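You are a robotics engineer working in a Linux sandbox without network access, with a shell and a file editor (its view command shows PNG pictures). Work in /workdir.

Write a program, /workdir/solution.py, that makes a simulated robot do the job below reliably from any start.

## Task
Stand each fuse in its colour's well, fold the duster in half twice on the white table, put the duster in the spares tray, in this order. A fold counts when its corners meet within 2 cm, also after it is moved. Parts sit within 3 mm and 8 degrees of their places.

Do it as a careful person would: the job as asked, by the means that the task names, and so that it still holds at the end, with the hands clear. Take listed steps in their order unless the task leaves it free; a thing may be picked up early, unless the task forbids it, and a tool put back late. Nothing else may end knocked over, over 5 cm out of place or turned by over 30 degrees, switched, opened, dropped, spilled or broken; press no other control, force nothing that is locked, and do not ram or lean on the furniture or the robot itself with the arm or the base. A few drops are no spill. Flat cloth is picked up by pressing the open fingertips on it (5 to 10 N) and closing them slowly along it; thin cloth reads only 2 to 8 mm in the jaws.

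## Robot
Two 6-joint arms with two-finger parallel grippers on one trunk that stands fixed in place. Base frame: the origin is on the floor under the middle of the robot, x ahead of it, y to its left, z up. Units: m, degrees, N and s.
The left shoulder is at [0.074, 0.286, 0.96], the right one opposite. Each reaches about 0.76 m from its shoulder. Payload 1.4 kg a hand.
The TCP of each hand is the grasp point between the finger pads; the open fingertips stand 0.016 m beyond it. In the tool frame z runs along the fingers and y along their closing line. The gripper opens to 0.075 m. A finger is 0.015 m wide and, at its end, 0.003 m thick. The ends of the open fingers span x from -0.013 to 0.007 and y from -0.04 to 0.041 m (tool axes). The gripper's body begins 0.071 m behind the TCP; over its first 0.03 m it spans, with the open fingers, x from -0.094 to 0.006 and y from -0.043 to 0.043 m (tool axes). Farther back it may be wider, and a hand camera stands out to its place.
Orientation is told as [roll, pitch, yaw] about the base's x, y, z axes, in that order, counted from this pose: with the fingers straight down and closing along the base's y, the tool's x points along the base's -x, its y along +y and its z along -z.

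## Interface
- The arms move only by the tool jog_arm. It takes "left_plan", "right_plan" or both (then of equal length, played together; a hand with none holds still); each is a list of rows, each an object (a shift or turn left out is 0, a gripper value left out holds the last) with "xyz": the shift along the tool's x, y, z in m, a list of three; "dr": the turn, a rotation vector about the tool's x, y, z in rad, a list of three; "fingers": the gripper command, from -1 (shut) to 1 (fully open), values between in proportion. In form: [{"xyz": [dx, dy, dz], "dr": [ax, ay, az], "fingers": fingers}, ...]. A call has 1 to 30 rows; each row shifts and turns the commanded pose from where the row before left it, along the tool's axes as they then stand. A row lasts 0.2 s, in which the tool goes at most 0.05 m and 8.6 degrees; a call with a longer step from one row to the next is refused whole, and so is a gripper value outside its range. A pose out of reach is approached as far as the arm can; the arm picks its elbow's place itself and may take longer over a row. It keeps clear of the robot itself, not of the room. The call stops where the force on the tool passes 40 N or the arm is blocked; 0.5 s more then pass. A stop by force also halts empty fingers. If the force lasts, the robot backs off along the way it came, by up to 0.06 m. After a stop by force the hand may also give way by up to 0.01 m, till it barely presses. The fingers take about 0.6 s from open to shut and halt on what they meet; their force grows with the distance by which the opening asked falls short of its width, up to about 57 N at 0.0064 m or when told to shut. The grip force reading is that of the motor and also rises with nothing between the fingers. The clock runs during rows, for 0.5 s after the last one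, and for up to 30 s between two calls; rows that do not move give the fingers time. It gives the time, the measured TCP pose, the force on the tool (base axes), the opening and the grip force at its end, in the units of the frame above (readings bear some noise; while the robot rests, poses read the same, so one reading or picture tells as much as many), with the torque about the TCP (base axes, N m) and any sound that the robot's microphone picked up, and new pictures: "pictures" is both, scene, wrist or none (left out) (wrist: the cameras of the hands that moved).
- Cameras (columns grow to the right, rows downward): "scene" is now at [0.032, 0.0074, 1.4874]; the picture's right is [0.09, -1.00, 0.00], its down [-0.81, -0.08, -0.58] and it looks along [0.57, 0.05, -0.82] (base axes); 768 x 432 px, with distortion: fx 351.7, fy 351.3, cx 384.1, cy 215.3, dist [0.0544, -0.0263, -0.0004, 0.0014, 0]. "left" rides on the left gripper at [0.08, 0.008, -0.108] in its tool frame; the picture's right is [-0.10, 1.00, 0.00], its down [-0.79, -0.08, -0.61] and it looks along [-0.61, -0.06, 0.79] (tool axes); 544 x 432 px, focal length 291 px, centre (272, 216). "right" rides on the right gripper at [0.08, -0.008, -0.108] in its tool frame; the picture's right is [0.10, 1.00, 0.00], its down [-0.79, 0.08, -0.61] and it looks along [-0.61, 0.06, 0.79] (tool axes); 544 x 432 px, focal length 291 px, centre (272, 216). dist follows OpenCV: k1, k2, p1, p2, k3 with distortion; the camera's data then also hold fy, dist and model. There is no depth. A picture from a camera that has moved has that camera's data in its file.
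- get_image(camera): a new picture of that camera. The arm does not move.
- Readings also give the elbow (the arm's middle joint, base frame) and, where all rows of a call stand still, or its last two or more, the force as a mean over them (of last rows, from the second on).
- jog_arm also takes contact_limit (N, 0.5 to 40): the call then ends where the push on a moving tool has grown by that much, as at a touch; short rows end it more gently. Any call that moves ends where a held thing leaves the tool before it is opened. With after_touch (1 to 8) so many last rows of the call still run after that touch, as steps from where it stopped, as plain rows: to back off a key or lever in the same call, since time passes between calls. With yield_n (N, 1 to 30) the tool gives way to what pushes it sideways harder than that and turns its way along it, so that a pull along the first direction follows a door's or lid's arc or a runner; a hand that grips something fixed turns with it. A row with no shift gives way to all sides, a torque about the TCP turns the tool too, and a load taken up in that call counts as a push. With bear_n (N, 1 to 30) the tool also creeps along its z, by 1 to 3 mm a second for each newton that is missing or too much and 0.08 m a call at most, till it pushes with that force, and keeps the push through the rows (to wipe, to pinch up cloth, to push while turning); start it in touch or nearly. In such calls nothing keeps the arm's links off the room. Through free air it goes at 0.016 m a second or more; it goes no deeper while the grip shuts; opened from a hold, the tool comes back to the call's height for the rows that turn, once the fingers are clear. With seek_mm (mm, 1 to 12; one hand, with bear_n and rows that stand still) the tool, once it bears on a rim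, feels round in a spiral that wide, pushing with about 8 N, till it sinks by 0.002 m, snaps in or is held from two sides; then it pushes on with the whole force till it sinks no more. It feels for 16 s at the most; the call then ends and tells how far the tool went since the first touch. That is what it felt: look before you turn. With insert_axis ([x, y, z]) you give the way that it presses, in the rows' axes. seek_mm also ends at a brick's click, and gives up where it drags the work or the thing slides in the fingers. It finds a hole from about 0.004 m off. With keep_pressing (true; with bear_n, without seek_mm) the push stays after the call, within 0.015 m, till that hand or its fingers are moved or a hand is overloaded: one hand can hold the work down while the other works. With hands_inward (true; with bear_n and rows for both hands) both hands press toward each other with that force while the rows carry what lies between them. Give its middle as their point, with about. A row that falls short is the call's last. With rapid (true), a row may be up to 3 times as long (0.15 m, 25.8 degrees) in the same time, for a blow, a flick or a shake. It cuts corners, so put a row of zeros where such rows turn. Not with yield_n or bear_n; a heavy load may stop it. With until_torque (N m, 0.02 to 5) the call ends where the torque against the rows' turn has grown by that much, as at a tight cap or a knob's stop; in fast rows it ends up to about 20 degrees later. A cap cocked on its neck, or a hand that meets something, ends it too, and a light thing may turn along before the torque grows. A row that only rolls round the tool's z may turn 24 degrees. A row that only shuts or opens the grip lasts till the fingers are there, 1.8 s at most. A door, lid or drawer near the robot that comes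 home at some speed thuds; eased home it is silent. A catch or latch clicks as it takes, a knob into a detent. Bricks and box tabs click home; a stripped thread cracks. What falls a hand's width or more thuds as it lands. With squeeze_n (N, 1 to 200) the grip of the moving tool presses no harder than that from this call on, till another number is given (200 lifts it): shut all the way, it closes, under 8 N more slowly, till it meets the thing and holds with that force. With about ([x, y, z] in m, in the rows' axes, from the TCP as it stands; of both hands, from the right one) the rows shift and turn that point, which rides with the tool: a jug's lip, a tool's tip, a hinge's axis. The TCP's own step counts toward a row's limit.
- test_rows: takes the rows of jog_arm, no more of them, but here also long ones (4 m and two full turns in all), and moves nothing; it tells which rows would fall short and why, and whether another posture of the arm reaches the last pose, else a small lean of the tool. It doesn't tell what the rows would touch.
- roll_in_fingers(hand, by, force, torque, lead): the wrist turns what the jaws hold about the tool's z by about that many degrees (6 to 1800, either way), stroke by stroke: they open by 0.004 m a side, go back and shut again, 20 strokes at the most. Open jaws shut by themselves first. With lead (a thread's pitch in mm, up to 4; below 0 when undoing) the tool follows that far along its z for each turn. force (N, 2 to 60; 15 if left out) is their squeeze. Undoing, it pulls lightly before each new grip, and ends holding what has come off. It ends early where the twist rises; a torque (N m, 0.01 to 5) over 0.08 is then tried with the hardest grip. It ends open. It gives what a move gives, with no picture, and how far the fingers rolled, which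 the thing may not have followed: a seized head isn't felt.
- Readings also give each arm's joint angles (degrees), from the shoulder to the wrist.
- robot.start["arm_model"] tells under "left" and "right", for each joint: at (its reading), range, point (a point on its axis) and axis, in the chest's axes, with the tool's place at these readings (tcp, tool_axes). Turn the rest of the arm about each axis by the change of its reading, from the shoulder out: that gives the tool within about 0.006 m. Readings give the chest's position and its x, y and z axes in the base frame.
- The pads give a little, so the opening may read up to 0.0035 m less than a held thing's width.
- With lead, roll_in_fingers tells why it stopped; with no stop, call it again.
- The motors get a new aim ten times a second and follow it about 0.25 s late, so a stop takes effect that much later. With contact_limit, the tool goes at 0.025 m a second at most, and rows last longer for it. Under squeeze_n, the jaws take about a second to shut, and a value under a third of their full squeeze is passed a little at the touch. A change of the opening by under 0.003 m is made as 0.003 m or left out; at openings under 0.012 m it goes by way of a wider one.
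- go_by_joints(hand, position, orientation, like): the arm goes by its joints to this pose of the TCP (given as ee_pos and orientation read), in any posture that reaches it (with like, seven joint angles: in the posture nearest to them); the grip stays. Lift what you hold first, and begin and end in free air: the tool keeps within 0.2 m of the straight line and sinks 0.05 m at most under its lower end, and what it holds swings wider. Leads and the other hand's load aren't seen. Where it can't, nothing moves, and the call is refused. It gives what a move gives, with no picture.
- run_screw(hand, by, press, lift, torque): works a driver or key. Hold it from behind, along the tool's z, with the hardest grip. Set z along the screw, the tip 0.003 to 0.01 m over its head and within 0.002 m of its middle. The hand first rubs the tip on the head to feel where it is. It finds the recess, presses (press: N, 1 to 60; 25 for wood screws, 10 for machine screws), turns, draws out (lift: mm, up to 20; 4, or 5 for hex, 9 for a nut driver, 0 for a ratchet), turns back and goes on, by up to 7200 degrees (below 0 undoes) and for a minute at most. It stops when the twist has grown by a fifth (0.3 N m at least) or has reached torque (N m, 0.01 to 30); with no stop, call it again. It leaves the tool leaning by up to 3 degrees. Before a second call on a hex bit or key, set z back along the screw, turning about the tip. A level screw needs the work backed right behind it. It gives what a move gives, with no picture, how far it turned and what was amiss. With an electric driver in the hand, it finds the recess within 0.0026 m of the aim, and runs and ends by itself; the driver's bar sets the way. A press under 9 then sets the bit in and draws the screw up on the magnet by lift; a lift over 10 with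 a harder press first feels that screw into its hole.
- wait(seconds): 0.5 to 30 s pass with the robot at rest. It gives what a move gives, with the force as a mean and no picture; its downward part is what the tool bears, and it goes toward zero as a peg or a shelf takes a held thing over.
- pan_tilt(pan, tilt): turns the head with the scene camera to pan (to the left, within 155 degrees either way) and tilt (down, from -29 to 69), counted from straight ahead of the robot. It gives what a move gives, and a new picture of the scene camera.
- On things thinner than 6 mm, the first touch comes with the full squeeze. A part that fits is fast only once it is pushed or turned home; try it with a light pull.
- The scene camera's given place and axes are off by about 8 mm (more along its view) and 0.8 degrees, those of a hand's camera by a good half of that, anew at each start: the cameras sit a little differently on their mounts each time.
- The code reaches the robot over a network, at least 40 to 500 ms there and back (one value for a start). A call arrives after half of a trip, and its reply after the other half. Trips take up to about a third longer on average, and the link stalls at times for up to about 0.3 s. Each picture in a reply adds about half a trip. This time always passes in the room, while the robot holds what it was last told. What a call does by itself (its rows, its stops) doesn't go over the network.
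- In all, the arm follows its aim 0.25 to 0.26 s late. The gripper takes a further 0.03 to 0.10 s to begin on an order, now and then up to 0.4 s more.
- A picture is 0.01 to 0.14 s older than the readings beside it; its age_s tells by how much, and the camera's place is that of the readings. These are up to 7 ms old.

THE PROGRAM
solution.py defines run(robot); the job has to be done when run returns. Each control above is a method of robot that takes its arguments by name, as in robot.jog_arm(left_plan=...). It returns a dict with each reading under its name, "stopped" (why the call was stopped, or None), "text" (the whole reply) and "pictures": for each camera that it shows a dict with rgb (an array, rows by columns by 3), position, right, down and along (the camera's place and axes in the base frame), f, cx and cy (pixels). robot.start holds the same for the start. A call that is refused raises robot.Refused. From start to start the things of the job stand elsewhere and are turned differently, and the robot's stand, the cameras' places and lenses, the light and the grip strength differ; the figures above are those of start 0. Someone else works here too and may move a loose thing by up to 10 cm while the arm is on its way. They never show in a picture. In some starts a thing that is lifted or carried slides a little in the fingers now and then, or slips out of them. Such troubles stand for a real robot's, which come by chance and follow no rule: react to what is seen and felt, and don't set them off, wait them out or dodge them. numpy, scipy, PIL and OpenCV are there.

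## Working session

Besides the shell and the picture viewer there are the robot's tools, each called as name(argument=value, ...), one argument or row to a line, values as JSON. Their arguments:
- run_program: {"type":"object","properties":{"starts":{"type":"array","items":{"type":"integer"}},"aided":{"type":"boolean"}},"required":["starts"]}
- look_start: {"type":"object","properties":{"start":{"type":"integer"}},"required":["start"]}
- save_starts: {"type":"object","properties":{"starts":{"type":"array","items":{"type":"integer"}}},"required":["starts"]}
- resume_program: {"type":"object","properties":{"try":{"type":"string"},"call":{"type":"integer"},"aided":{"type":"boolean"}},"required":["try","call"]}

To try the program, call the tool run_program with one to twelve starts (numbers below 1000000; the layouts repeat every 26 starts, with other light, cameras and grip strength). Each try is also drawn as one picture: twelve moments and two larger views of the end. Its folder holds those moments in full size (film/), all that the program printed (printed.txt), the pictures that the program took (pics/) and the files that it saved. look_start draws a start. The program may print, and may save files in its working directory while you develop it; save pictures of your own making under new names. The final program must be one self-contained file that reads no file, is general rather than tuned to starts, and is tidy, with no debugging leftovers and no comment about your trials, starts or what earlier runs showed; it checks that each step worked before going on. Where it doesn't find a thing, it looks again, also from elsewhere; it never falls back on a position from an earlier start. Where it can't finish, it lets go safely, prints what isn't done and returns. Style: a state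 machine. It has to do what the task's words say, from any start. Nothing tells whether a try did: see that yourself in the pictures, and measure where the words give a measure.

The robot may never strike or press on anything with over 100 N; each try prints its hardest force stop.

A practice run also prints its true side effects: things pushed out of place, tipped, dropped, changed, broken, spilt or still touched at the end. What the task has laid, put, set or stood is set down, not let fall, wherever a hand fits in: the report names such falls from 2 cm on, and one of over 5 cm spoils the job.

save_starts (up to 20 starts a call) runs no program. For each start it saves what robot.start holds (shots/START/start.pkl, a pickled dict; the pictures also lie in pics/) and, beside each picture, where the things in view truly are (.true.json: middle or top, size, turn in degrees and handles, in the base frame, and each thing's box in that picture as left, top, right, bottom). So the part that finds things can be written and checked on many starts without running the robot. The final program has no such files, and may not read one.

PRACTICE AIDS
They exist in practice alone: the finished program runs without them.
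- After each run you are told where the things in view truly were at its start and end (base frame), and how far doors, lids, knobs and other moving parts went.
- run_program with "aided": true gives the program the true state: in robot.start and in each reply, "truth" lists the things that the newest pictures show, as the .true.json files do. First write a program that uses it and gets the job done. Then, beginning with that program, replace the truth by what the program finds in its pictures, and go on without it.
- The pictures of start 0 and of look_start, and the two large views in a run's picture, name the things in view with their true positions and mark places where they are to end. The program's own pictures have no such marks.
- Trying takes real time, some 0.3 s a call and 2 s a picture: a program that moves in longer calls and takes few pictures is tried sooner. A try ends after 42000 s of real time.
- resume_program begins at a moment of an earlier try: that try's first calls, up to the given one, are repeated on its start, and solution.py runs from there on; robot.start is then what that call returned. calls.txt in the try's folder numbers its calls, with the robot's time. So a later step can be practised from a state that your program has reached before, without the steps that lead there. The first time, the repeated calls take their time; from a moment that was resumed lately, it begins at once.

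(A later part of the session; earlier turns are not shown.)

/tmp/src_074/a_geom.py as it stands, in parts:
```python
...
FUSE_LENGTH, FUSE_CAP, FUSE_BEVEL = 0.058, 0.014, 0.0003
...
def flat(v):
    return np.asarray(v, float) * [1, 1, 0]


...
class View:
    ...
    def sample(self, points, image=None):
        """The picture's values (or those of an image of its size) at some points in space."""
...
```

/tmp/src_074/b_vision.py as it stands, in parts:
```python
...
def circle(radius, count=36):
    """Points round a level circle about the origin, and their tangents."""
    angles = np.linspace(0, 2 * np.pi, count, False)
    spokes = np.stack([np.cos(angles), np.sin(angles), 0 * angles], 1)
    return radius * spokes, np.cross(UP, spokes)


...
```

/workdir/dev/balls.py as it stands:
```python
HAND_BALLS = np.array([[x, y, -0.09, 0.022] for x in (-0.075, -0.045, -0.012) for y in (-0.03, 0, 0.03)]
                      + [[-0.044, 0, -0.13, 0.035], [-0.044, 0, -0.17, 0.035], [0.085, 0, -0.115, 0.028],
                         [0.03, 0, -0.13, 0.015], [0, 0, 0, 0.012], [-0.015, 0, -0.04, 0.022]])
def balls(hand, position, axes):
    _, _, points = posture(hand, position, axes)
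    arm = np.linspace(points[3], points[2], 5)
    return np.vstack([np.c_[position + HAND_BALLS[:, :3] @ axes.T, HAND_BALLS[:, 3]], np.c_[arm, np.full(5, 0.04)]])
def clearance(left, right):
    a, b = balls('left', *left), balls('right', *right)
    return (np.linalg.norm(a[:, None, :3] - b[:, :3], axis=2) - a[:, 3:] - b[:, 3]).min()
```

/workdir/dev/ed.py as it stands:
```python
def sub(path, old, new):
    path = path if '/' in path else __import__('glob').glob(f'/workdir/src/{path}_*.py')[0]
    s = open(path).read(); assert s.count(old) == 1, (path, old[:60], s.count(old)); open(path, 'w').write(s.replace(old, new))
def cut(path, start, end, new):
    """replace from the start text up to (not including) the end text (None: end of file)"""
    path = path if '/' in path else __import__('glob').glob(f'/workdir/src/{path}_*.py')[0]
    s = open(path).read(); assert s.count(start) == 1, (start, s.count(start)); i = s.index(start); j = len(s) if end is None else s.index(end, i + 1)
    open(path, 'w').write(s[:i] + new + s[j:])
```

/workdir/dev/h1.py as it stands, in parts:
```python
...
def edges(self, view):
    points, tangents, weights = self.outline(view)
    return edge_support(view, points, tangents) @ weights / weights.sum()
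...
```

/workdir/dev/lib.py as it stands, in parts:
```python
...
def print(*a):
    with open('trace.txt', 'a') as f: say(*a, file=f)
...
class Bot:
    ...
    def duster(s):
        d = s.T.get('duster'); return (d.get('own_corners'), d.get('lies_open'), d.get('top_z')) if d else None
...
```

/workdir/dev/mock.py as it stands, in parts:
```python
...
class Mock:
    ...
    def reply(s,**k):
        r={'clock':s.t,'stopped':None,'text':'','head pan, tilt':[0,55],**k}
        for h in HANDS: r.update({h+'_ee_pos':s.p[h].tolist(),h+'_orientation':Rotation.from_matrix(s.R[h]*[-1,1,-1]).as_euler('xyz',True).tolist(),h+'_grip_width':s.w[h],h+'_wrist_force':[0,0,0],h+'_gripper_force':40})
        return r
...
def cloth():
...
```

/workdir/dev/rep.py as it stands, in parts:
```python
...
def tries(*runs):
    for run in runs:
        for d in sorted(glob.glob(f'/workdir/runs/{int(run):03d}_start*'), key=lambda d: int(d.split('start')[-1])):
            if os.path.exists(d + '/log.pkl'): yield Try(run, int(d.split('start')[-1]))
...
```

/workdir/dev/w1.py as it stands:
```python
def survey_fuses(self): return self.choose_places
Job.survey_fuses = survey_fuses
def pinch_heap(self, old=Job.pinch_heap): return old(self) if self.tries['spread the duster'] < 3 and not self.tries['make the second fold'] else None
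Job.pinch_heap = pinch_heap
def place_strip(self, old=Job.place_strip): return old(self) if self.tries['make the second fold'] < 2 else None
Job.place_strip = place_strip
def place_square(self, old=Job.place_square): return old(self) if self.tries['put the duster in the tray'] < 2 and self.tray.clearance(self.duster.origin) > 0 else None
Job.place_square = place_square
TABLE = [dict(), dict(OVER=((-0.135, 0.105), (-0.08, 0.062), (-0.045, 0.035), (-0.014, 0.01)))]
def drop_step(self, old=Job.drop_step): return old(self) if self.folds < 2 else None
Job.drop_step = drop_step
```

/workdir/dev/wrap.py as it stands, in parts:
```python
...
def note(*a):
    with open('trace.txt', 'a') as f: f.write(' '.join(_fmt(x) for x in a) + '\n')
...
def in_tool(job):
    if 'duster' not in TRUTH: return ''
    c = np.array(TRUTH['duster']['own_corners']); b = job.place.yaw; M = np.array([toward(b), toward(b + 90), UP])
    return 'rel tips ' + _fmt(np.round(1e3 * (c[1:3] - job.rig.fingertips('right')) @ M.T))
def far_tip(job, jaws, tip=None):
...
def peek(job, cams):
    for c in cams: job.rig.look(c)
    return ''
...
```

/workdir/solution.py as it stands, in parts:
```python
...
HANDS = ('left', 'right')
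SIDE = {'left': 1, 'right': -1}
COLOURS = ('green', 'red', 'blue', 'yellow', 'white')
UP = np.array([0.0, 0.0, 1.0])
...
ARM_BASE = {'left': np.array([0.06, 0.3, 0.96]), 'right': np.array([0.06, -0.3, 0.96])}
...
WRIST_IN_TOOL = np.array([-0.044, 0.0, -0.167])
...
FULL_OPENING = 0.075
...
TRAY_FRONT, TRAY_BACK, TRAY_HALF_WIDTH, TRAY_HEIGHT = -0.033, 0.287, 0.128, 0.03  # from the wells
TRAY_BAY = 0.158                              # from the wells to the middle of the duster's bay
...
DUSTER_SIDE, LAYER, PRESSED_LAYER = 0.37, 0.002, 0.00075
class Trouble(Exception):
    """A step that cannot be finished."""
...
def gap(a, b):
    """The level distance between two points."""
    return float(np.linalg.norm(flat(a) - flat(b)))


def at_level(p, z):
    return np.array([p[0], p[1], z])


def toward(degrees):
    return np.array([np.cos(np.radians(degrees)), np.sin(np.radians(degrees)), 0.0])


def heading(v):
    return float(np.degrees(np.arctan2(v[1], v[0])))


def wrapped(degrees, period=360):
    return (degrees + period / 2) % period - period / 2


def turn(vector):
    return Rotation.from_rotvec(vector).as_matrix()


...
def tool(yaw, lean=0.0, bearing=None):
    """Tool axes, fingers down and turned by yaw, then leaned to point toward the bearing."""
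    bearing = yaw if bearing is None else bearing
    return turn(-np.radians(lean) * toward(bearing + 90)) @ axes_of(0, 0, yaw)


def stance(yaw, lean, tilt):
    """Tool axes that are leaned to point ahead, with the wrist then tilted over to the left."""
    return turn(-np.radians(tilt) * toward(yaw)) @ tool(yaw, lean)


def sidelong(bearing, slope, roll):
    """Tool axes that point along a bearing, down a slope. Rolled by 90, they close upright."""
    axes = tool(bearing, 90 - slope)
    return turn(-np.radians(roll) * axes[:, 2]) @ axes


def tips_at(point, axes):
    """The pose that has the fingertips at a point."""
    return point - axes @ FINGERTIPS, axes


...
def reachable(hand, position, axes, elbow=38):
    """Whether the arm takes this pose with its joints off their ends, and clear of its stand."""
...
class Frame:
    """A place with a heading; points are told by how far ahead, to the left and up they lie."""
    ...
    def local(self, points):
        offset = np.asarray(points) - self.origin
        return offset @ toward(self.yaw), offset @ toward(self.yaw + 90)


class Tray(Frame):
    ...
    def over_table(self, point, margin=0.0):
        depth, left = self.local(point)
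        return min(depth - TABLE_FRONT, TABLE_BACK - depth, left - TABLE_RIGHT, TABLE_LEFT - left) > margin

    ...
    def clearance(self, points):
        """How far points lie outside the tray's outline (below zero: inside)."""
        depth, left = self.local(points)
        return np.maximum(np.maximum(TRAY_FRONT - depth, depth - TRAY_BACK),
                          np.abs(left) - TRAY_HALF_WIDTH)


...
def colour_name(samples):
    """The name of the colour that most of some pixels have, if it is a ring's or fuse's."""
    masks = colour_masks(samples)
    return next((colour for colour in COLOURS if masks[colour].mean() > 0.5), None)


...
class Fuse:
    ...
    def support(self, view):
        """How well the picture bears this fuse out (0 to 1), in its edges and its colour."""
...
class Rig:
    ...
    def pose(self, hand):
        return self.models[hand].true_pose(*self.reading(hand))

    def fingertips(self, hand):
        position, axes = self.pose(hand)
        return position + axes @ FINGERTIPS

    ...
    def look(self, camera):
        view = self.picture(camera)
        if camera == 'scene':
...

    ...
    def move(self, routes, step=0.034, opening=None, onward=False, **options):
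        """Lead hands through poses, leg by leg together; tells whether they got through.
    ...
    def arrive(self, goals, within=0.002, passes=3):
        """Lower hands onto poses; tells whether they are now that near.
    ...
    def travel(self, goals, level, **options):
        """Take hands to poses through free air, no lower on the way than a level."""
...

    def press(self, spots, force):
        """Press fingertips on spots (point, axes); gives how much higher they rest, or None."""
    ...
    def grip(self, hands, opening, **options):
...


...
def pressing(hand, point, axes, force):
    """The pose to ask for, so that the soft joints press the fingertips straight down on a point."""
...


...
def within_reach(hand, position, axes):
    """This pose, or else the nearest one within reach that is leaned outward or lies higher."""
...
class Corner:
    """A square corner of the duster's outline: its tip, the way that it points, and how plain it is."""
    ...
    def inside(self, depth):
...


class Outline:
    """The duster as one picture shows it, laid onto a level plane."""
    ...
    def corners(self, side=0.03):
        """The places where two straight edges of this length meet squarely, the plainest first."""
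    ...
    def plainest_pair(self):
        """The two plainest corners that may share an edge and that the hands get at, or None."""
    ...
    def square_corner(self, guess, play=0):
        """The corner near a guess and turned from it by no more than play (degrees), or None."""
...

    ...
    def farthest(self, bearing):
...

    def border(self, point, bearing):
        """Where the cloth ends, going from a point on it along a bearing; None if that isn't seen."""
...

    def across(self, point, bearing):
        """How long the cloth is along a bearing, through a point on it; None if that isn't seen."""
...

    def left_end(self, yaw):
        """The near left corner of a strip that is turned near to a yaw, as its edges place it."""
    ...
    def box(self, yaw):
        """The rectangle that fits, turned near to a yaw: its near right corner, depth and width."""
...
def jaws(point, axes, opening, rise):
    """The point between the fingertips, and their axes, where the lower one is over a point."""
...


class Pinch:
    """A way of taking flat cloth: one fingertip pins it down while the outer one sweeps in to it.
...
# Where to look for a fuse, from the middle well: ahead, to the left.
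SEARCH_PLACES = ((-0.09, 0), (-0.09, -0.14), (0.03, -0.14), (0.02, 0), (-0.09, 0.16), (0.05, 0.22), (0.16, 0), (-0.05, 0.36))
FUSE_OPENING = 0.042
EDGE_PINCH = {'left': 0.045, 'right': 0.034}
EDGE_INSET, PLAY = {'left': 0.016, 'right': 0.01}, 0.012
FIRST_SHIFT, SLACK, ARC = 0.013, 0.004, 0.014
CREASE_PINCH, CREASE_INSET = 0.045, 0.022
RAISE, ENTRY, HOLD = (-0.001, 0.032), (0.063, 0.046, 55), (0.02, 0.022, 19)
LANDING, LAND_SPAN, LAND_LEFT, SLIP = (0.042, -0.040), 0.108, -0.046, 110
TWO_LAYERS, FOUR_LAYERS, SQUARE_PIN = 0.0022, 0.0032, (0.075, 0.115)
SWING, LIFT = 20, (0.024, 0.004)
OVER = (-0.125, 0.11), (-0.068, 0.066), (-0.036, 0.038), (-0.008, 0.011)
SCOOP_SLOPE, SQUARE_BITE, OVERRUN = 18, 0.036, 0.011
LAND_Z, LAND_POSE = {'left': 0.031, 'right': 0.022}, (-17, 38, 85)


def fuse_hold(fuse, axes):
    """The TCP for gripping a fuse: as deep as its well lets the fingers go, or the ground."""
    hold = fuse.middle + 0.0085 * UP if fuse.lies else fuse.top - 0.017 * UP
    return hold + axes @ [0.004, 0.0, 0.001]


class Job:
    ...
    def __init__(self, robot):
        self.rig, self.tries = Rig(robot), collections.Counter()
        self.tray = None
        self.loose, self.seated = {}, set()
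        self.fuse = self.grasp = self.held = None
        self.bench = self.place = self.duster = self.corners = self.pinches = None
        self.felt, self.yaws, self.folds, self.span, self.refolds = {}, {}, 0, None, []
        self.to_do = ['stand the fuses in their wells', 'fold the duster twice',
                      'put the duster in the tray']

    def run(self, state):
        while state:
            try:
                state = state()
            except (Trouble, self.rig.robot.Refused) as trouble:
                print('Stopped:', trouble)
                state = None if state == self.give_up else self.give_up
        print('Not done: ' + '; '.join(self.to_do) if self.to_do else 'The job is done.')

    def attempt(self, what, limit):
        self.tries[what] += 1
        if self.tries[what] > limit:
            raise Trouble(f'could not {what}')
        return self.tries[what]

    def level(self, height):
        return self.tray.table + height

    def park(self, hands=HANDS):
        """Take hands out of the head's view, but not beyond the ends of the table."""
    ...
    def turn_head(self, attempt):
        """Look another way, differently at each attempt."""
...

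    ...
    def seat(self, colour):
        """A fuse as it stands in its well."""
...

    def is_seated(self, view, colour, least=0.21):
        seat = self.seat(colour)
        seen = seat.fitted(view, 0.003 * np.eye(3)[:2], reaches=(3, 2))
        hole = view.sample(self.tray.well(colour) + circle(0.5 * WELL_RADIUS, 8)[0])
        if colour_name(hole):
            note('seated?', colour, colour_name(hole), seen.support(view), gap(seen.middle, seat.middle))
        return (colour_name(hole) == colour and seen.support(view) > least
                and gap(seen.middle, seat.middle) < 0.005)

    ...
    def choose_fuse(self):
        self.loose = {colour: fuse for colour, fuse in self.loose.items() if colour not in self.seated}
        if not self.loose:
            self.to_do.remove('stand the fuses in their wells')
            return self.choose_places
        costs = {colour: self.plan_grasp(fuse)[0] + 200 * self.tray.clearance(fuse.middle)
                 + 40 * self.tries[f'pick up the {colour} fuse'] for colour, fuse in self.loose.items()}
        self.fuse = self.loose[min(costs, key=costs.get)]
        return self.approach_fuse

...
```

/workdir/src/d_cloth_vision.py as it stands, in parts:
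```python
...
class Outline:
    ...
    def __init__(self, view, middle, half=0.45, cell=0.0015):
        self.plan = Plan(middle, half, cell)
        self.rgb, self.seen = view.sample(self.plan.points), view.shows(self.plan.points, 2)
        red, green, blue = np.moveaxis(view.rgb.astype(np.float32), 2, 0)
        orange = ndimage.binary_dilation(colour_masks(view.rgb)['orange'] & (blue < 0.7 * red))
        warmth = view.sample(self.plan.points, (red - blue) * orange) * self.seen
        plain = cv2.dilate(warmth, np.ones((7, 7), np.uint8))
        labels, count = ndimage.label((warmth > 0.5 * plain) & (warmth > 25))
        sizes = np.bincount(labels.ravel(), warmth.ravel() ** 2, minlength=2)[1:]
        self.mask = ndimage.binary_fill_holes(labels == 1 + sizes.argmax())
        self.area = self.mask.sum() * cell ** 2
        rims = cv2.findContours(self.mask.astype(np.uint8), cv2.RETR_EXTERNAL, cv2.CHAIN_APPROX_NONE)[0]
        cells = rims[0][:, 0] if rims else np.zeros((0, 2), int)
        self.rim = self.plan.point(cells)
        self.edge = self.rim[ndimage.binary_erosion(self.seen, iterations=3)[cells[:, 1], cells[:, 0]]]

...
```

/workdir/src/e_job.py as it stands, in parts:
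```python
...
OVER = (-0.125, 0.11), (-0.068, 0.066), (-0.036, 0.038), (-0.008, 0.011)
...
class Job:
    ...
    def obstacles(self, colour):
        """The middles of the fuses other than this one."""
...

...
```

```bash
cd /workdir && cp -r src /tmp/src_077 && cat > src/f_cloth_job.py <<'E'
    # ------------------------------------------------------------------------ handling cloth

    def holds_cloth(self, hands=HANDS):
        return all(0.0006 < self.rig.opening(hand) < 0.016 for hand in hands)

    def close_look(self, hand, guess, height=0.0, play=0):
        """A corner of the duster as a hand's own camera places it, or None."""
        guess = Corner(at_level(guess.tip, self.felt[hand] + height), guess.bearing)
        corner = Outline(self.rig.look(hand), guess.tip, 0.12, 0.001).square_corner(guess, play)
        note('  corner', hand, corner and (np.round(1e3 * corner.tip, 1), np.round(1e3 * (corner.tip - guess.tip)), corner.bearing - guess.bearing, corner.plainness))
        return corner

    def hover(self, pinches, height=0.06):
        self.rig.travel({hand: within_reach(hand, *tips_at(*pinch.spot(Pinch.OPENING, height)))
                         for hand, pinch in pinches.items()},
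                        self.level(height + 0.04), opening=Pinch.OPENING)

    def approach(self, corners, plan, height=0.0):
        """Hover over corners and see them from close by; gives the pinches planned for them."""
        self.hover({hand: plan(hand, corner) for hand, corner in corners.items()})
        seen = {hand: self.close_look(hand, corner, height, 18) for hand, corner in corners.items()}
        return {hand: plan(hand, seen[hand]) for hand in seen} if all(seen.values()) else None

    def pinch_up(self, pinches):
        """Press the open fingertips down and close them slowly; tells whether they hold cloth."""
        rig = self.rig
        rises = rig.press({hand: pinch.spot(Pinch.OPENING) for hand, pinch in pinches.items()},
                          Pinch.FORCE)
        if rises is None:
            return False
        for hand, pinch in pinches.items():
            pinch.pin = pinch.pin + rises[hand] * UP
            self.felt[hand] = pinch.pin[2] - pinch.thickness
        widths = np.linspace(Pinch.OPENING, 0.015, 8)[1:]
        rig.move({hand: [pressing(hand, *pinch.spot(width), Pinch.FORCE) for width in [*widths, 0.004]]
                  for hand, pinch in pinches.items()}, opening=[*widths, 0], onward=True)
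        for hand in pinches:
            if rig.opening(hand) > 0.009 or rig.reply[hand + '_gripper_force'] < 30:
                rig.grip([hand], 0)
        note('   closed', {h: (round(1e3 * rig.opening(h), 1), p.lean, np.round(1e3 * (rig.fingertips(h) - p.pin)))
                           for h, p in pinches.items()})
        return self.holds_cloth(pinches)

    def scoop(self, way, wide):
        """Slide the right hand's lower fingertip from the table through spots (point, axes), and
        close on the cloth that has come to lie on it; gives how thick that reads."""
        rig = self.rig
        rig.travel({'right': tips_at(*jaws(*way[0], wide, 0.04))}, self.level(0.07), opening=wide)
        rises = rig.press({'right': jaws(*way[0], wide, 0)}, 1)
        if rises is None:
            return 0.0
        for spot in way[1:]:
            force = -0.5 if spot[0][2] > way[0][0][2] else 1
            rig.move({'right': [pressing('right', *jaws(*spot, wide, rises['right']), force)]},
                     step=0.006, onward=True)
            note('   slid', np.round(1e3 * (rig.fingertips('right') - jaws(*spot, wide, rises['right'])[0])), far_tip(self, jaws))
        widths = np.linspace(wide, 0.012, 5)[1:]
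        rig.move({'right': [tips_at(*jaws(*way[-1], width, rises['right'] + 0.003)) for width in widths]},
                 opening=widths - [0.002, 0.003, 0.006, 0.012], onward=True)
        rig.grip(['right'], 0)
        note('   closed', {'right': (round(1e3 * rig.opening('right'), 1), 0)}, peek(self, ['right', 'scene'][:3 - self.folds]), in_tool(self))
        return rig.opening('right') if self.holds_cloth(['right']) else 0.0

    def from_the_right(self, points, slope):
        """Upright-closing axes that point as far to the left as lets the right hand reach points."""
        for by in range(60, 0, -5):
            axes = sidelong(self.tray.yaw + by, slope, -90)
            if all(reachable('right', *tips_at(point, axes), elbow=30) for point in points):
                break
        note('   by', by)
        return axes

    def lead(self, spots, **options):
        """Lead each hand's fingertips through its spots (point, axes), as near as they reach."""
        return self.rig.move({hand: [within_reach(hand, *tips_at(*spot)) for spot in way]
                              for hand, way in spots.items()}, **options)

    def sweep(self, path, step, yaws=None, **options):
        """Lead both hands abreast over the bench: path gives depth, half their span and height."""
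        yaws = yaws or self.yaws
        self.lead({hand: [(self.bench.point(depth, side * half, height), tool(yaws[hand]))
                          for depth, half, height in path] for hand, side in SIDE.items()},
                  step=step, **options)

    def set_down(self, spots):
        """Lead the held cloth through its spots, and to the last of them with care."""
        self.lead({hand: way[:-1] for hand, way in spots.items()}, step=0.012, onward=True)
        self.rig.arrive({hand: within_reach(hand, *tips_at(*way[-1])) for hand, way in spots.items()},
                        passes=2)
        note('   aimed', {h: np.round(1e3 * self.rig.fingertips(h), 1) for h in spots}, peek(self, spots if self.folds else []))

    def let_go(self, hands=HANDS, opening=0.06):
        """Open the fingers and lift them off the cloth."""
        rig = self.rig
        rig.grip(hands, opening)
        self.lead({hand: [(rig.fingertips(hand) + rise * UP, rig.pose(hand)[1]) for rise in (0.002, 0.06)]
                   for hand in hands}, step=0.012, onward=True)

    def slip_out(self, hand, bearing, opening, swing=0 * UP, climb=0.15):
        """Open a hand a little, and draw its lower finger out from under the cloth."""
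        rig = self.rig
        tips, axes = rig.fingertips(hand), rig.pose(hand)[1]
        rig.grip([hand], opening)
        self.lead({hand: [(tips + by * toward(bearing) + rise * UP, turn(by / 0.055 * swing) @ axes)
                          for by, rise in ((0.025, 0.015 * climb), (0.042, 0.045 * climb), (0.055, 0.06))]},
                  step=0.008, onward=True)
        note('   released', peek(self, [hand]))

    def drop_step(self):
        """Lower whatever cloth is held onto the table and let go, to begin anew from how it lies."""
        rig = self.rig
        low = {hand: [(at_level(rig.fingertips(hand), self.level(0.03)), rig.pose(hand)[1])]
               for hand in HANDS if self.holds_cloth([hand])}
        if low:
            self.lead(low, step=0.02)
        self.let_go()
        return self.survey_duster

    # ---------------------------------------------------------------- spreading the duster

    def choose_places(self):
        """Choose the bench (the middle of the near edge of the spread duster), and the place for
        the second fold (the near right corner of the strip): both near, but well on the table."""
        def on_table(*points):
            return all(tray.over_table(point, 0.02) for point in points)

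        tray = self.tray
        benches = [Frame([x, y, tray.table], yaw) for x, y, yaw in itertools.product(
            np.arange(0.3, 0.45, 0.005), np.arange(0.18, 0.3, 0.01), range(2, 16, 2))]
        benches = [bench for bench in benches
                   if on_table(bench.point(-0.01, -0.19), bench.point(-0.01, 0.19))
                   and all(tray.clearance(bench.point(depth, -0.19)) > 0.05 for depth in (0, 0.18, 0.3))]
        places = [Frame([x, y, tray.table], 15) for x, y in itertools.product(
            np.arange(0.385, 0.45, 0.005), np.arange(0.08, 0.15, 0.005))]
        places = [place for place in places if tray.clearance(place.origin) > 0.2
                  and on_table(place.origin, place.point(0, DUSTER_SIDE))]
        if not (benches and places):
            raise Trouble('there is no room within reach to fold the duster')
        self.bench = min(benches, key=lambda bench: bench.origin @ [1, 0.5, 0] + 0.001 * bench.yaw)
        self.place, self.felt = places[0], dict.fromkeys(HANDS, tray.table)
        note('bench', self.bench.origin, self.bench.yaw, self.place.origin)
        return self.survey_duster

    def survey_duster(self):
        """See from the head how the duster lies, and so whether the last step has worked."""
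        self.park(['left'])
        self.park()
        view = self.rig.look('scene')
        outline = Outline(view, self.bench.point(0.2, -0.1), 0.6)
        if outline.area < 0.008:
            self.turn_head(self.attempt('find the duster', 5))
            return self.survey_duster
        self.duster, depth, width = outline.box(self.place.yaw)
        note('survey', self.duster.origin, self.duster.yaw, 'size', depth, width, outline.area / (depth * width))
        self.corners = {hand: outline.farthest(self.duster.yaw + 135 * SIDE[hand]) for hand in HANDS}
        oblong = abs(outline.area / (depth * width) - 1) < 0.08
        long = abs(gap(*[corner.tip for corner in self.corners.values()]) - DUSTER_SIDE) < 0.025
        off_half = np.abs(np.array([depth, width]) - DUSTER_SIDE / 2)
        if self.folds == 2 and oblong and off_half.max() < 0.035:
            over_tray = Outline(view, self.tray.point(TRAY_BAY, 0.2, TRAY_HEIGHT), 0.5)
            note('   in tray', [1e3 * np.array([v.min(), v.max()]) for v in self.tray.local(over_tray.rim)])
            return self.finish if self.tray.clearance(over_tray.rim).max() < 0.01 else self.place_square
        if self.folds and oblong and long and off_half[0] < 0.016:
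            self.folds = 1
            return self.place_strip
        self.folds = 0
        if long and depth > 0.28:
            return self.pinch_edge
        self.corners = outline.plainest_pair()
        return self.pinch_heap

    def pinch_heap(self):
        """Take the two corners that lie plainest."""
        def plan(hand, corner):
            ahead = heading(corner.tip - ARM_BASE[hand])
            return Pinch(hand, corner.inside(0.024), ahead + wrapped(corner.bearing - ahead, 90), 0)

        self.attempt('spread the duster', 6)
        if not self.corners:
            raise Trouble('no two corners of the duster lie free')
        self.pinches = self.approach(self.corners, plan)
        return self.lift_heap if self.pinches and self.pinch_up(self.pinches) else self.drop_step

    def lift_heap(self):
        """Raise the held corners, and turn them to point outward and ahead."""
        halfway = {}
        for hand, pinch in self.pinches.items():
            swing = wrapped(self.bench.yaw + 45 * SIDE[hand] - self.corners[hand].bearing)
            self.yaws[hand] = np.clip(pinch.yaw + swing, -110, 125)
            halfway[hand] = (pinch.yaw + self.yaws[hand]) / 2
        self.lead({hand: [pinch.spot(0, 0.025)] for hand, pinch in self.pinches.items()},
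                  step=0.012, onward=True)
        self.sweep([(0.16, 0.13, 0.16)], 0.03, halfway)
        return self.spread if self.holds_cloth() else self.drop_step

    def spread(self):
        """Let the duster hang from its corners, and lay it down away from the robot."""
        self.sweep([(0.12, 0.15, 0.3), (0.06, 0.16, 0.39), (0, 0.16, 0.39)], 0.03)
        self.sweep([*np.linspace((0.01, 0.162, 0.35), (0.3, 0.162, 0.08), 7), (0.32, 0.162, 0.03)], 0.022)
        self.let_go()
        return self.survey_duster

    # ---------------------------------------------------------------------- the first fold

    def pinch_edge(self):
        """Take the near corners of the spread duster."""
        def plan(hand, corner):
            return Pinch(hand, corner.inside(EDGE_PINCH[hand]), corner.bearing - 90 * SIDE[hand], SIDE[hand])

        self.attempt('make the first fold', 9)
        self.refolds = []
        self.pinches = self.approach(self.corners, plan)
        return self.lift_edge if self.pinches and self.pinch_up(self.pinches) else self.drop_step

    def lift_edge(self):
        """Raise the held corners, and turn them as they are to be laid down."""
        self.yaws = {hand: self.bench.yaw + 45 * SIDE[hand] for hand in HANDS}
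        self.lead({hand: [(pinch.pin + 0.025 * UP, tool(pinch.yaw, pinch.lean))]
                   for hand, pinch in self.pinches.items()}, step=0.012, onward=True)
        if not self.holds_cloth():
            return self.drop_step
        self.sweep([(0.03, 0.16, 0.15)], 0.03)
        return self.lay_half

    def lay_half(self):
        """Let the duster hang, and lay its lower half down with the free edge toward the robot.

        Drawing the held edge taut tells how far from its corners the hands have it."""
        rig = self.rig
        self.attempt('lay the duster out', 16)
        self.sweep([(0, 0.166, 0.3), (-0.06, 0.169, 0.405)], 0.03)
        self.sweep([(-0.04, 0.169, 0.38), *np.linspace((0.05, 0.169, 0.328), (0.27, 0.169, 0.11), 6)],
                   0.022, onward=True)
        self.sweep([(0.27, 0.186, 0.11)], 0.006, onward=True)
        self.span = gap(*[rig.fingertips(hand) for hand in HANDS])
        self.sweep([(0.27, self.span / 2 - 0.005, 0.11)], 0.008, onward=True)
        note('taut', round(1e3 * self.span), [round(1e3 * rig.opening(hand), 1) for hand in HANDS])
        return self.fold_back if self.holds_cloth() else self.drop_step

    def arc(self, corners, yaw, *stages):
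        """The hands' spots on their way round the first crease to the free corners.

        Each stage tells how far round (degrees), and how much slack the cloth has there. The left
        hand has gathered more cloth, and so keeps nearer to the crease."""
        ways, inward = {}, (DUSTER_SIDE - self.span) / 2 + 0.004
        gathered = sum(self.refolds) + 0.4 * max(0, 0.35 - self.span)
        for hand, corner in corners.items():
            free = Frame(at_level(corner.tip, self.felt[hand]), yaw)
            crease, ways[hand] = Frame(free.point(DUSTER_SIDE / 2, EDGE_SHIFT - SIDE[hand] * inward), yaw), []
            for angle, slack in stages:
                radius = DUSTER_SIDE / 2 - EDGE_INSET[hand] - slack
                if hand == 'left':
                    radius -= gathered + np.interp(angle, (150, 167), (0.012, 0))
                ways[hand].append((crease.point(*radius * toward(angle)[[0, 2, 1]]),
                                   tool(yaw + 45 * SIDE[hand])))
        return ways

    def fold_back(self):
        """Bring the held corners back onto the free ones."""
        outline = Outline(self.rig.look('scene'), self.bench.point(0.1, 0), 0.35)
        if outline.area < 0.03:
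            return self.drop_step
        left, right = (outline.farthest(self.bench.yaw + 135 * SIDE[hand]).tip for hand in HANDS)
        yaw, middle = heading(left - right) - 90, (left + right) / 2
        depth, along = Frame(middle, yaw).local(outline.rim)
        crooked = np.ptp(depth[(depth < 0.06) & (np.abs(along) < 0.165)])
        note('laid', middle, yaw, gap(left, right), crooked)
        if abs(gap(left, right) - DUSTER_SIDE) > 0.035 or gap(middle, self.bench.origin) > 0.16:
            return self.drop_step
        if crooked > 0.014 and self.tries['lay the duster out'] % 4:
            return self.lay_half
        edge = Frame(middle, yaw - 3.5)
        free = {hand: Corner(edge.point(0, side * DUSTER_SIDE / 2), edge.yaw + 135 * side)
                for hand, side in SIDE.items()}
        self.lead(self.arc(free, yaw, (88, 0.031), (107, 0.02), (124, 0.014)), step=0.016)
        seen = {}
        for stage in (150, 0.018), (159, 0.015), (146, 0.036), (160, 0.005):
            self.lead(self.arc(free, yaw, stage), step=0.014)
            seen = {hand: seen.get(hand) or self.close_look(hand, free[hand]) for hand in HANDS}
            free = {hand: seen[hand] or free[hand] for hand in HANDS}
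            if all(seen.values()):
                break
        self.set_down(self.arc(free, yaw, (167, 0.006), (172, 0.005)))
        self.duster = Frame(free['right'].tip, yaw)
        return self.check_crease

    def check_crease(self):
        """See, before letting go, whether the left end is doubled evenly; if not, fold again.

        Where its upper layer overhangs, the left hand then keeps nearer to the crease."""
        rig, yaw = self.rig, self.duster.yaw
        end = Frame(at_level(rig.fingertips('left'), self.felt['left'] + LAYER), yaw)
        outer, inner = end.point(0.09, -0.03), at_level(end.point(0.09, -0.085), self.level(LAYER))
        at_end = Outline(rig.look('left'), outer, 0.16, 0.001).across(outer, yaw) or 0
        width = Outline(rig.look('scene'), inner, 0.2).across(inner, yaw) or 0.19
        note('   crease left', at_end)
        note('   crease scene', width)
        overhangs = 0.176 < width < at_end + 0.0015
        if (overhangs or not 0.176 < width < 0.196) and len(self.refolds) < 3:
            self.refolds.append(0.007 if overhangs else 0)
            return self.lay_half
        self.let_go(opening=FULL_OPENING)
        self.folds = 1
        return self.survey_duster

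    # --------------------------------------------------------------------- the second fold

    def place_strip(self):
        """Slide the strip, under a fingertip at each end, to where both hands reach its right end."""
        def plan(hand, corner):
            return Pinch(hand, corner.inside(0.05), corner.bearing - 90 * SIDE[hand], 0, 2)

        rig = self.rig
        self.attempt('make the second fold', 6)
        pinches = self.approach(self.corners, plan, LAYER)
        if not pinches:
            return self.survey_duster
        span, starts, ends, axes = gap(pinches['left'].pin, pinches['right'].pin), {}, {}, {}
        for hand, pinch in pinches.items():
            starts[hand] = pinch.pin + 0.03 * toward(pinch.yaw - 45 * SIDE[hand])
            ends[hand] = at_level(self.place.point(0.065, 0.036 + span * (hand == 'left')), pinch.pin[2])
            yaw = heading(starts[hand] + ends[hand] - 2 * ARM_BASE[hand])
            lean = max(Pinch(hand, point, yaw, 0).lean for point in (starts[hand], ends[hand]))
            axes[hand] = tool(yaw, lean + 6 * (hand == 'right'))
        rig.travel({hand: tips_at(starts[hand] + 0.04 * UP, axes[hand]) for hand in HANDS},
                   self.level(0.04), opening=0)
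        rises = rig.press({hand: (starts[hand], axes[hand]) for hand in HANDS}, 4)
        if rises is None:
            return self.drop_step
        rig.move({hand: [pressing(hand, ends[hand] + rises[hand] * UP, axes[hand], 4)] for hand in HANDS},
                 step=0.008, onward=True)
        self.let_go(opening=0)
        return self.raise_end

    def raise_end(self):
        """Pinch the strip's right end at its crease in the left hand, and raise it a little."""
        def plan(hand, corner):
            pin = Frame(corner.tip, corner.bearing + 45).point(*CREASE_PINCH)
            pinch = Pinch(hand, at_level(pin, self.felt[hand]), corner.bearing + 45, -1, 2)
            pinch.lean += 6
            return pinch

        place, yaw = self.place, self.place.yaw
        self.lead({'left': [(place.point(0.1, 0.3, 0.1), tool(yaw)),
                            (place.point(0.19, 0.25, 0.08), tool(yaw))],
                   'right': [(place.point(0.02, 0, 0.11), sidelong(yaw + 40, 60, -70)),
                             (place.point(-0.005, -0.025, 0.07), sidelong(yaw + 55, 35, -90))]})
        self.pinches = self.approach({'left': Corner(place.point(0.18, 0), yaw - 45)}, plan, 3 * LAYER)
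        corner = self.close_look('right', Corner(place.origin, yaw - 135), 2 * LAYER)
        if not (corner and self.pinches and self.pinch_up(self.pinches)):
            return self.drop_step
        self.duster = Frame(at_level(corner.tip, self.felt['right']), yaw)
        pinch = self.pinches['left']
        self.lead({'left': [(Frame(pinch.pin, yaw).point(-0.001 * share, 0, 0.032 * share),
                             stance(yaw, pinch.lean, 34 * share)) for share in (0.4, 1)]},
                  step=0.012, onward=True)
        return self.take_corners

    def take_corners(self):
        """Run a finger of the right hand under the raised end to its two corners, and take them."""
        end = self.duster
        corner = self.close_look('right', Corner(end.point(0.015, 0.003), end.yaw - 135), 2 * LAYER, 12)
        drawn = np.clip(end.local(corner.tip)[0], 0.008, 0.045) if corner else 0.024
        note('   end', end.point(drawn, -0.008), far_tip(self, None, None), drawn)
        entry = end.local(self.rig.fingertips('left'))[0] - 0.063
        way = ((entry, -0.02, 0, 55), (entry, 0.046, 0, 55), (entry - 0.005, 0.046, 0.024, 55),
               (drawn + 0.02, 0.022, 0.004, 19))
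        held = self.scoop([(end.point(*spot), sidelong(end.yaw + by, 28, -90)) for *spot, by in way], 0.064)
        return self.fold_over if held > TWO_LAYERS else self.drop_step

    def fold_over(self):
        """Lift the right end, which draws the strip along, and turn it over onto the left end."""
        def spots(origins, *stages):
            """Each stage: how far left and up, and the right hand's bearing, slope and roll."""
            return {hand: [(Frame(origins[hand], yaw).point(0, left, height),
                            stance(yaw - 26, 0, 50) if hand == 'left' else sidelong(yaw + by, slope, roll))
                           for left, height, by, slope, roll in stages] for hand in HANDS}

        def landings():
            return {hand: Frame(at_level(end.origin, self.felt[hand]), yaw).point(*LANDING[hand])
                    for hand in HANDS}

        rig, yaw = self.rig, self.place.yaw
        grips = {hand: at_level(rig.fingertips(hand), self.felt[hand]) for hand in HANDS}
        self.lead(spots(grips, (-0.02, 0.05, 19, 32, -75), (-0.16, 0.085, 12, 35, -45),
                        (-0.215, 0.13, 5, 35, -20), (-0.25, 0.15, 0, 35, -10)), step=0.014, onward=True)
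        outline = Outline(rig.look('scene'), self.place.point(0.1, 0, 0.003), 0.25)
        if outline.area < 0.012 or not self.holds_cloth():
            return self.drop_step
        end = outline.left_end(yaw)
        note('   stack', end.origin, end.yaw, end.local(rig.fingertips('right')), in_tool(self))
        yaw, ahead = end.yaw, end.local(rig.fingertips('right'))[0] - LANDING['right'][0]
        end = Frame(end.point(np.clip(ahead, -0.014, -0.002), 0), yaw)
        self.lead(spots(landings(), (-0.135, 0.105, -6, 38, 30), (-0.08, 0.062, -12, 38, 60)),
                  step=0.014, onward=True)
        end = self.left_end_from_close(end)
        self.set_down(spots(landings(), (-0.045, 0.035, -14, 38, 60), (-0.014, 0.01, -17, 38, 85),
                            (0, 0, -17, 38, 85)))
        note('   landed', in_tool(self))
        self.slip_out('left', yaw + 90, 0.026)
        aside = rig.fingertips('left') + 0.1 * toward(yaw + 80) + 0.02 * UP
        self.lead({'left': [(aside, stance(yaw - 10, 15, 45))]})
        note('   alone', in_tool(self))
        self.slip_out('right', yaw + 110, 0.016, np.radians(20) * UP)
        self.folds = 2
        return self.survey_duster

    def left_end_from_close(self, end):
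        """The strip's near left corner, bettered by what the right hand's camera sees of its edges."""
        point = at_level(end.point(0.04, -0.04), self.felt['right'] + 2 * LAYER)
        outline = Outline(self.rig.look('right'), point, 0.12, 0.001)
        near = outline.border(point, end.yaw + 180)
        note('   near', None if near is None else end.local(near), peek(self, ['scene']))
        if near is not None:
            end = Frame(end.point(np.clip(end.local(near)[0], -0.015, 0.015), 0), end.yaw)
        left = outline.border(end.point(0.045, -0.025), end.yaw + 90)
        note('   left', None if left is None else end.local(left))
        if left is not None:
            end = Frame(end.point(0, 0.6 * np.clip(end.local(left)[1] - 0.004, -0.012, 0.01)), end.yaw)
        return end

    # ----------------------------------------------------------------------- into the tray

    def place_square(self):
        """Slide the folded duster into line with the bay, under the left fingertips, which stay on it."""
        rig, tray = self.rig, self.tray
        self.attempt('put the duster in the tray', 5)
        goal = Frame(tray.point(TRAY_BAY - 0.11, TRAY_HALF_WIDTH + 0.18), tray.yaw)
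        start, end = (Pinch('left', at_level(frame.point(*SQUARE_PIN), self.felt['left']),
                            frame.yaw - 30, 0, 4) for frame in (self.duster, goal))
        start.lean = end.lean = max(start.lean, end.lean) + 4
        self.hover({'left': start}, 0.03)
        rises = rig.press({'left': start.spot(Pinch.OPENING)}, 4)
        if rises is None:
            return self.drop_step
        rig.move({'left': [pressing('left', *end.spot(Pinch.OPENING, rises['left']), 4)]},
                 step=0.012, onward=True)
        self.duster = goal
        return self.take_square

    def take_square(self):
        """Take the folded duster by its right edge, which is the second crease."""
        rig, lookout = self.rig, self.duster.point(-0.005, -0.025, 0.07)
        rig.travel({'right': tips_at(lookout, self.from_the_right([lookout], 35))},
                   self.level(0.12), opening=0)
        guess = Corner(at_level(self.duster.origin, self.felt['right'] + 3 * LAYER), self.duster.yaw - 135)
        outline = Outline(rig.look('right'), guess.tip, 0.12, 0.001)
        if outline.area < 0.004:
            return self.drop_step
        corner = outline.square_corner(guess, 6) or outline.farthest(guess.bearing)
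        note('  corner', 'right', np.round(1e3 * corner.tip, 1), np.round(1e3 * (corner.tip - guess.tip)), corner.bearing - guess.bearing, corner.plainness)
        square = Frame(at_level(corner.tip, self.felt['right']), (corner.bearing + 135 + self.duster.yaw) / 2)
        again = (self.attempt('take up the folded duster', 9) - 1) % 3
        bite = SQUARE_BITE + 0.005 * again
        way = [square.point(*spot)
               for spot in ((0.165, -0.022), (0.165, bite), (0.09, bite + 0.011), (0.09, bite))]
        axes = self.from_the_right([point + rise * UP for point in way for rise in (0.02, 0.07)], 18)
        if self.scoop([(point, axes) for point in way], 0.048) < FOUR_LAYERS - 0.0003 * again:
            self.slip_out('right', heading(axes @ WRIST_IN_TOOL), 0.02)
            return self.take_square if again < 2 else self.drop_step
        self.let_go(['left'], Pinch.OPENING)
        self.park(['left'])
        return self.stow

    def stow(self):
        """Draw the duster along the table, over the tray's rim and into its bay."""
        def point(left, height):
            along = np.interp(left, (0.15, first), (TRAY_BAY, depth))
            return at_level(tray.point(along, left), self.felt['right'] + height)

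        rig, tray = self.rig, self.tray
        depth, first = tray.local(rig.fingertips('right'))
        way = [point(*stage)
               for stage in ((first - 0.02, 0.03), (0.17, 0.065), (0.1, 0.065), (0, 0.05), (-0.035, 0.04))]
        axes = self.from_the_right(way + [point(-0.08, 0.026)], 38)
        self.lead({'right': [(stage, axes) for stage in way]}, step=0.01, onward=True)
        outline = Outline(rig.look('scene'), tray.point(TRAY_BAY, 0, 0.02), 0.3)
        if not self.holds_cloth(['right']) or outline.area < 0.008:
            return self.drop_step
        tips, (depths, lefts) = tray.local(rig.fingertips('right')), tray.local(outline.rim)
        end = tray.point(tips[0] + np.clip(TRAY_BAY - (depths.min() + depths.max()) / 2, -0.03, 0.03),
                         np.clip(tips[1] + 0.094 - lefts.max(), -0.085, -0.045))
        note('   last', tips, tray.local(end), outline.box(tray.yaw)[0].yaw - tray.yaw)
        self.set_down({'right': [(at_level(end, self.felt['right'] + height), axes)
                                 for height in (0.034, 0.026)]})
        back = heading(axes @ WRIST_IN_TOOL)
        self.slip_out('right', back, 0.02, np.radians(24) * toward(back - 90), 0.5)
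        return self.survey_duster

    def finish(self):
        self.stowed = True
E
PYTHONPATH=dev python - <<'E'
from ed import *
cut('e',"SEARCH_PLACES =","def fuse_hold",'''SEARCH_PLACES = ((-0.09, 0), (-0.09, -0.14), (0.03, -0.14), (0.02, 0), (-0.09, 0.16), (0.05, 0.22),
                 (0.16, 0), (-0.05, 0.36))
FUSE_OPENING = 0.042

# The first fold (m): how far inside its corner each hand pinches, and how far behind and to the
# left of the free corner it comes down, so that the held corner falls onto that.
EDGE_PINCH = {'left': 0.045, 'right': 0.034}
EDGE_INSET, EDGE_SHIFT = {'left': 0.016, 'right': 0.01}, -0.013
# The second fold (ahead, to the left, up): where the left hand pinches, from the strip's far right
# corner, and where the fingertips come down, from its near left corner.
CREASE_PINCH = (-0.022, 0.045)
LANDING = {'left': (0.15, -0.046, 0.031), 'right': (0.042, -0.04, 0.022)}
# The folded duster: where it is held down, from its near right corner; how deep it is gripped.
SQUARE_PIN, SQUARE_BITE = (0.075, 0.115), 0.036
# The least that layers of the duster read in the jaws.
TWO_LAYERS, FOUR_LAYERS = 0.0022, 0.0032


''')
cut('e',"        self.tray = None\n        self.loose, self.seated","    def attempt",'''        self.tray = None
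        self.loose, self.seated = {}, set()     # the fuses on the table; the colours in their wells
        self.fuse = self.held = None            # the fuse in work, and as it sits in the tool's axes
        self.grasp = None                       # the tool's axes for picking it up and for its well
        self.bench = self.place = None          # where the first and the second fold are made
        self.duster = self.corners = None       # its near right corner, and the corners to be taken
        self.pinches, self.yaws = {}, {}        # how the hands took the cloth, and how they carry it
        self.span = None                        # between the hands, with the held edge taut
        self.felt = {}                          # the table's height as each hand has felt it
        self.refolds = []                       # what each repeat of the first fold adds to the inset
        self.folds, self.stowed = 0, False

    def run(self, state):
        while state:
            try:
                state = state()
            except (Trouble, self.rig.robot.Refused) as trouble:
                print('Stopped:', trouble)
                state = None if state == self.give_up else self.give_up
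        steps = {'stand the fuses in their wells': len(self.seated) == len(COLOURS),
                 'fold the duster twice': self.folds == 2, 'put the duster in the tray': self.stowed}
        to_do = [step for step, done in steps.items() if not done]
        print('Not done: ' + '; '.join(to_do) if to_do else 'The job is done.')

''')
sub('e',"            self.to_do.remove('stand the fuses in their wells')\n","")
sub('e',"""        if colour_name(hole):
            note('seated?', colour, colour_name(hole), seen.support(view), gap(seen.middle, seat.middle))
""","")
E
grep -n "to_do" dev/wrap.py dev/mock.py; python dev/build.py final && awk 'length>110{print FNR": "$0}' solution.py; python - <<'E'
import ast,re,collections
s=open('/workdir/solution.py').read(); t=ast.parse(s)
words=collections.Counter(re.findall(r'\w+',s))
for n in ast.walk(t):
    if isinstance(n,(ast.FunctionDef,ast.ClassDef)) and words[n.name]<2: print('unused',n.name)
    if isinstance(n,ast.Name) and n.id.isupper() and words[n.id]<2: print('unused',n.id)
    if isinstance(n,ast.FunctionDef):
        st={m.id for m in ast.walk(n) if isinstance(m,ast.Name) and isinstance(m.ctx,ast.Store)}|{a.arg for a in n.args.args}
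        ld={m.id for m in ast.walk(n) if isinstance(m,ast.Name) and isinstance(m.ctx,ast.Load)}
        if st-ld-{'_','self'}: print(n.name,st-ld-{'_','self'})
E
```

```text
1907 lines
585:             body, *caps = [view.sample(fuse.middle + along * fuse.axis + 0.009 * UP + circle(0.004, 8)[0]).mean(0)
1327:             return np.linalg.norm(flat(swept[:, None] - things), axis=2).min(initial=self.tray.clearance(swept).min())
1338:         things = np.vstack([self.obstacles(self.fuse.colour), Outline(rig.look('scene'), self.tray.point(0.1, 0.5)).rim])
1382:         ground = np.clip(ground + 0.02 - self.tray.clearance(points), 0, ground) if way else FUSE_LENGTH + 0.004
__init__ {'green', 'count'}
```

```bash
cd /workdir && sed -n 306,322p src/b_vision.py && PYTHONPATH=dev python - <<'E'
from ed import *
sub('b',"""            body, *caps = [view.sample(fuse.middle + along * fuse.axis + 0.009 * UP + circle(0.004, 8)[0]).mean(0)
""","""            patch = fuse.middle + 0.009 * UP + circle(0.004, 8)[0]
            body, *caps = [view.sample(patch + along * fuse.axis).mean(0)
""")
sub('e',"""            return np.linalg.norm(flat(swept[:, None] - things), axis=2).min(initial=self.tray.clearance(swept).min())
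""","""            gaps = np.linalg.norm(flat(swept[:, None] - things), axis=2)
            return gaps.min(initial=self.tray.clearance(swept).min())
""")
sub('e',"""        things = np.vstack([self.obstacles(self.fuse.colour), Outline(rig.look('scene'), self.tray.point(0.1, 0.5)).rim])
""","""        duster = Outline(rig.look('scene'), self.tray.point(0.1, 0.5))
        things = np.vstack([self.obstacles(self.fuse.colour), duster.rim])
""")
sub('e',"""        ground = np.clip(ground + 0.02 - self.tray.clearance(points), 0, ground) if way else FUSE_LENGTH + 0.004
        points[:, 2] = self.level(ground + 0.012)
""","""        ground = np.clip(ground + 0.02 - self.tray.clearance(points), 0, ground)
        points[:, 2] = self.level(0.012 + (ground if way else FUSE_LENGTH + 0.004))
""")
sub('d',"red, green, blue = np.moveaxis","red, _, blue = np.moveaxis")
sub('d',"labels, count = ndimage.label((warmth > 0.5 * plain) & (warmth > 25))","labels, _ = ndimage.label((warmth > 0.5 * plain) & (warmth > 25))")
sub('/workdir/dev/w1.py',", dict(OVER=((-0.135, 0.105), (-0.08, 0.062), (-0.045, 0.035), (-0.014, 0.01)))","")
E
python dev/build.py extra=w1 && V=0 python dev/mock.py 3 c | tail -2; python dev/build.py extra=w2 && V=0 python dev/mock.py 3 | tail -3; python dev/build.py final; python -c "
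print([26*40+l for l in (0,2,7,10,13,15,16,17,20,21,23,25)])"
```

```text
    found, best = [], np.argmax(scores, 0)
    for row, column in peaks(np.max(scores, 0), 0.2)[:20]:
        centre, axis = plan.point([column, row]), toward(bearings[best[row, column]])
        colour = colour_name(view.sample(centre + circle(0.4 * FUSE_RADIUS, 8)[0]))
        if colour:
            fuse = max((Fuse(colour, centre + 0.002 * slide * axis, axis) for slide in range(-6, 7)),
                       key=lambda fuse: fuse.support(view))
            fuse = fuse.fitted(view, 0.002 * np.eye(3)[:2], [0.05 * UP], (3, 2))
            body, *caps = [view.sample(fuse.middle + along * fuse.axis + 0.009 * UP + circle(0.004, 8)[0]).mean(0)
                           for along in (0, -0.022, 0.022)]
            if all(np.ptp(cap) < 0.3 * cap.max() and (colour != 'white' or cap.sum() < 0.92 * body.sum())
                   for cap in caps):
                found.append((0.8 * fuse.support(view), fuse))
    return sorted(found, key=lambda f: -f[0])


def held_fuse(view, expected, axes):
2048 lines
Not done: stand the fuses in their wells
time 4.604959964752197
2046 lines
Stopped: could not find the duster
Not done: fold the duster twice; put the duster in the tray
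time 8.08743953704834
1910 lines
[1040, 1042, 1047, 1050, 1053, 1055, 1056, 1057, 1060, 1061, 1063, 1065]
```

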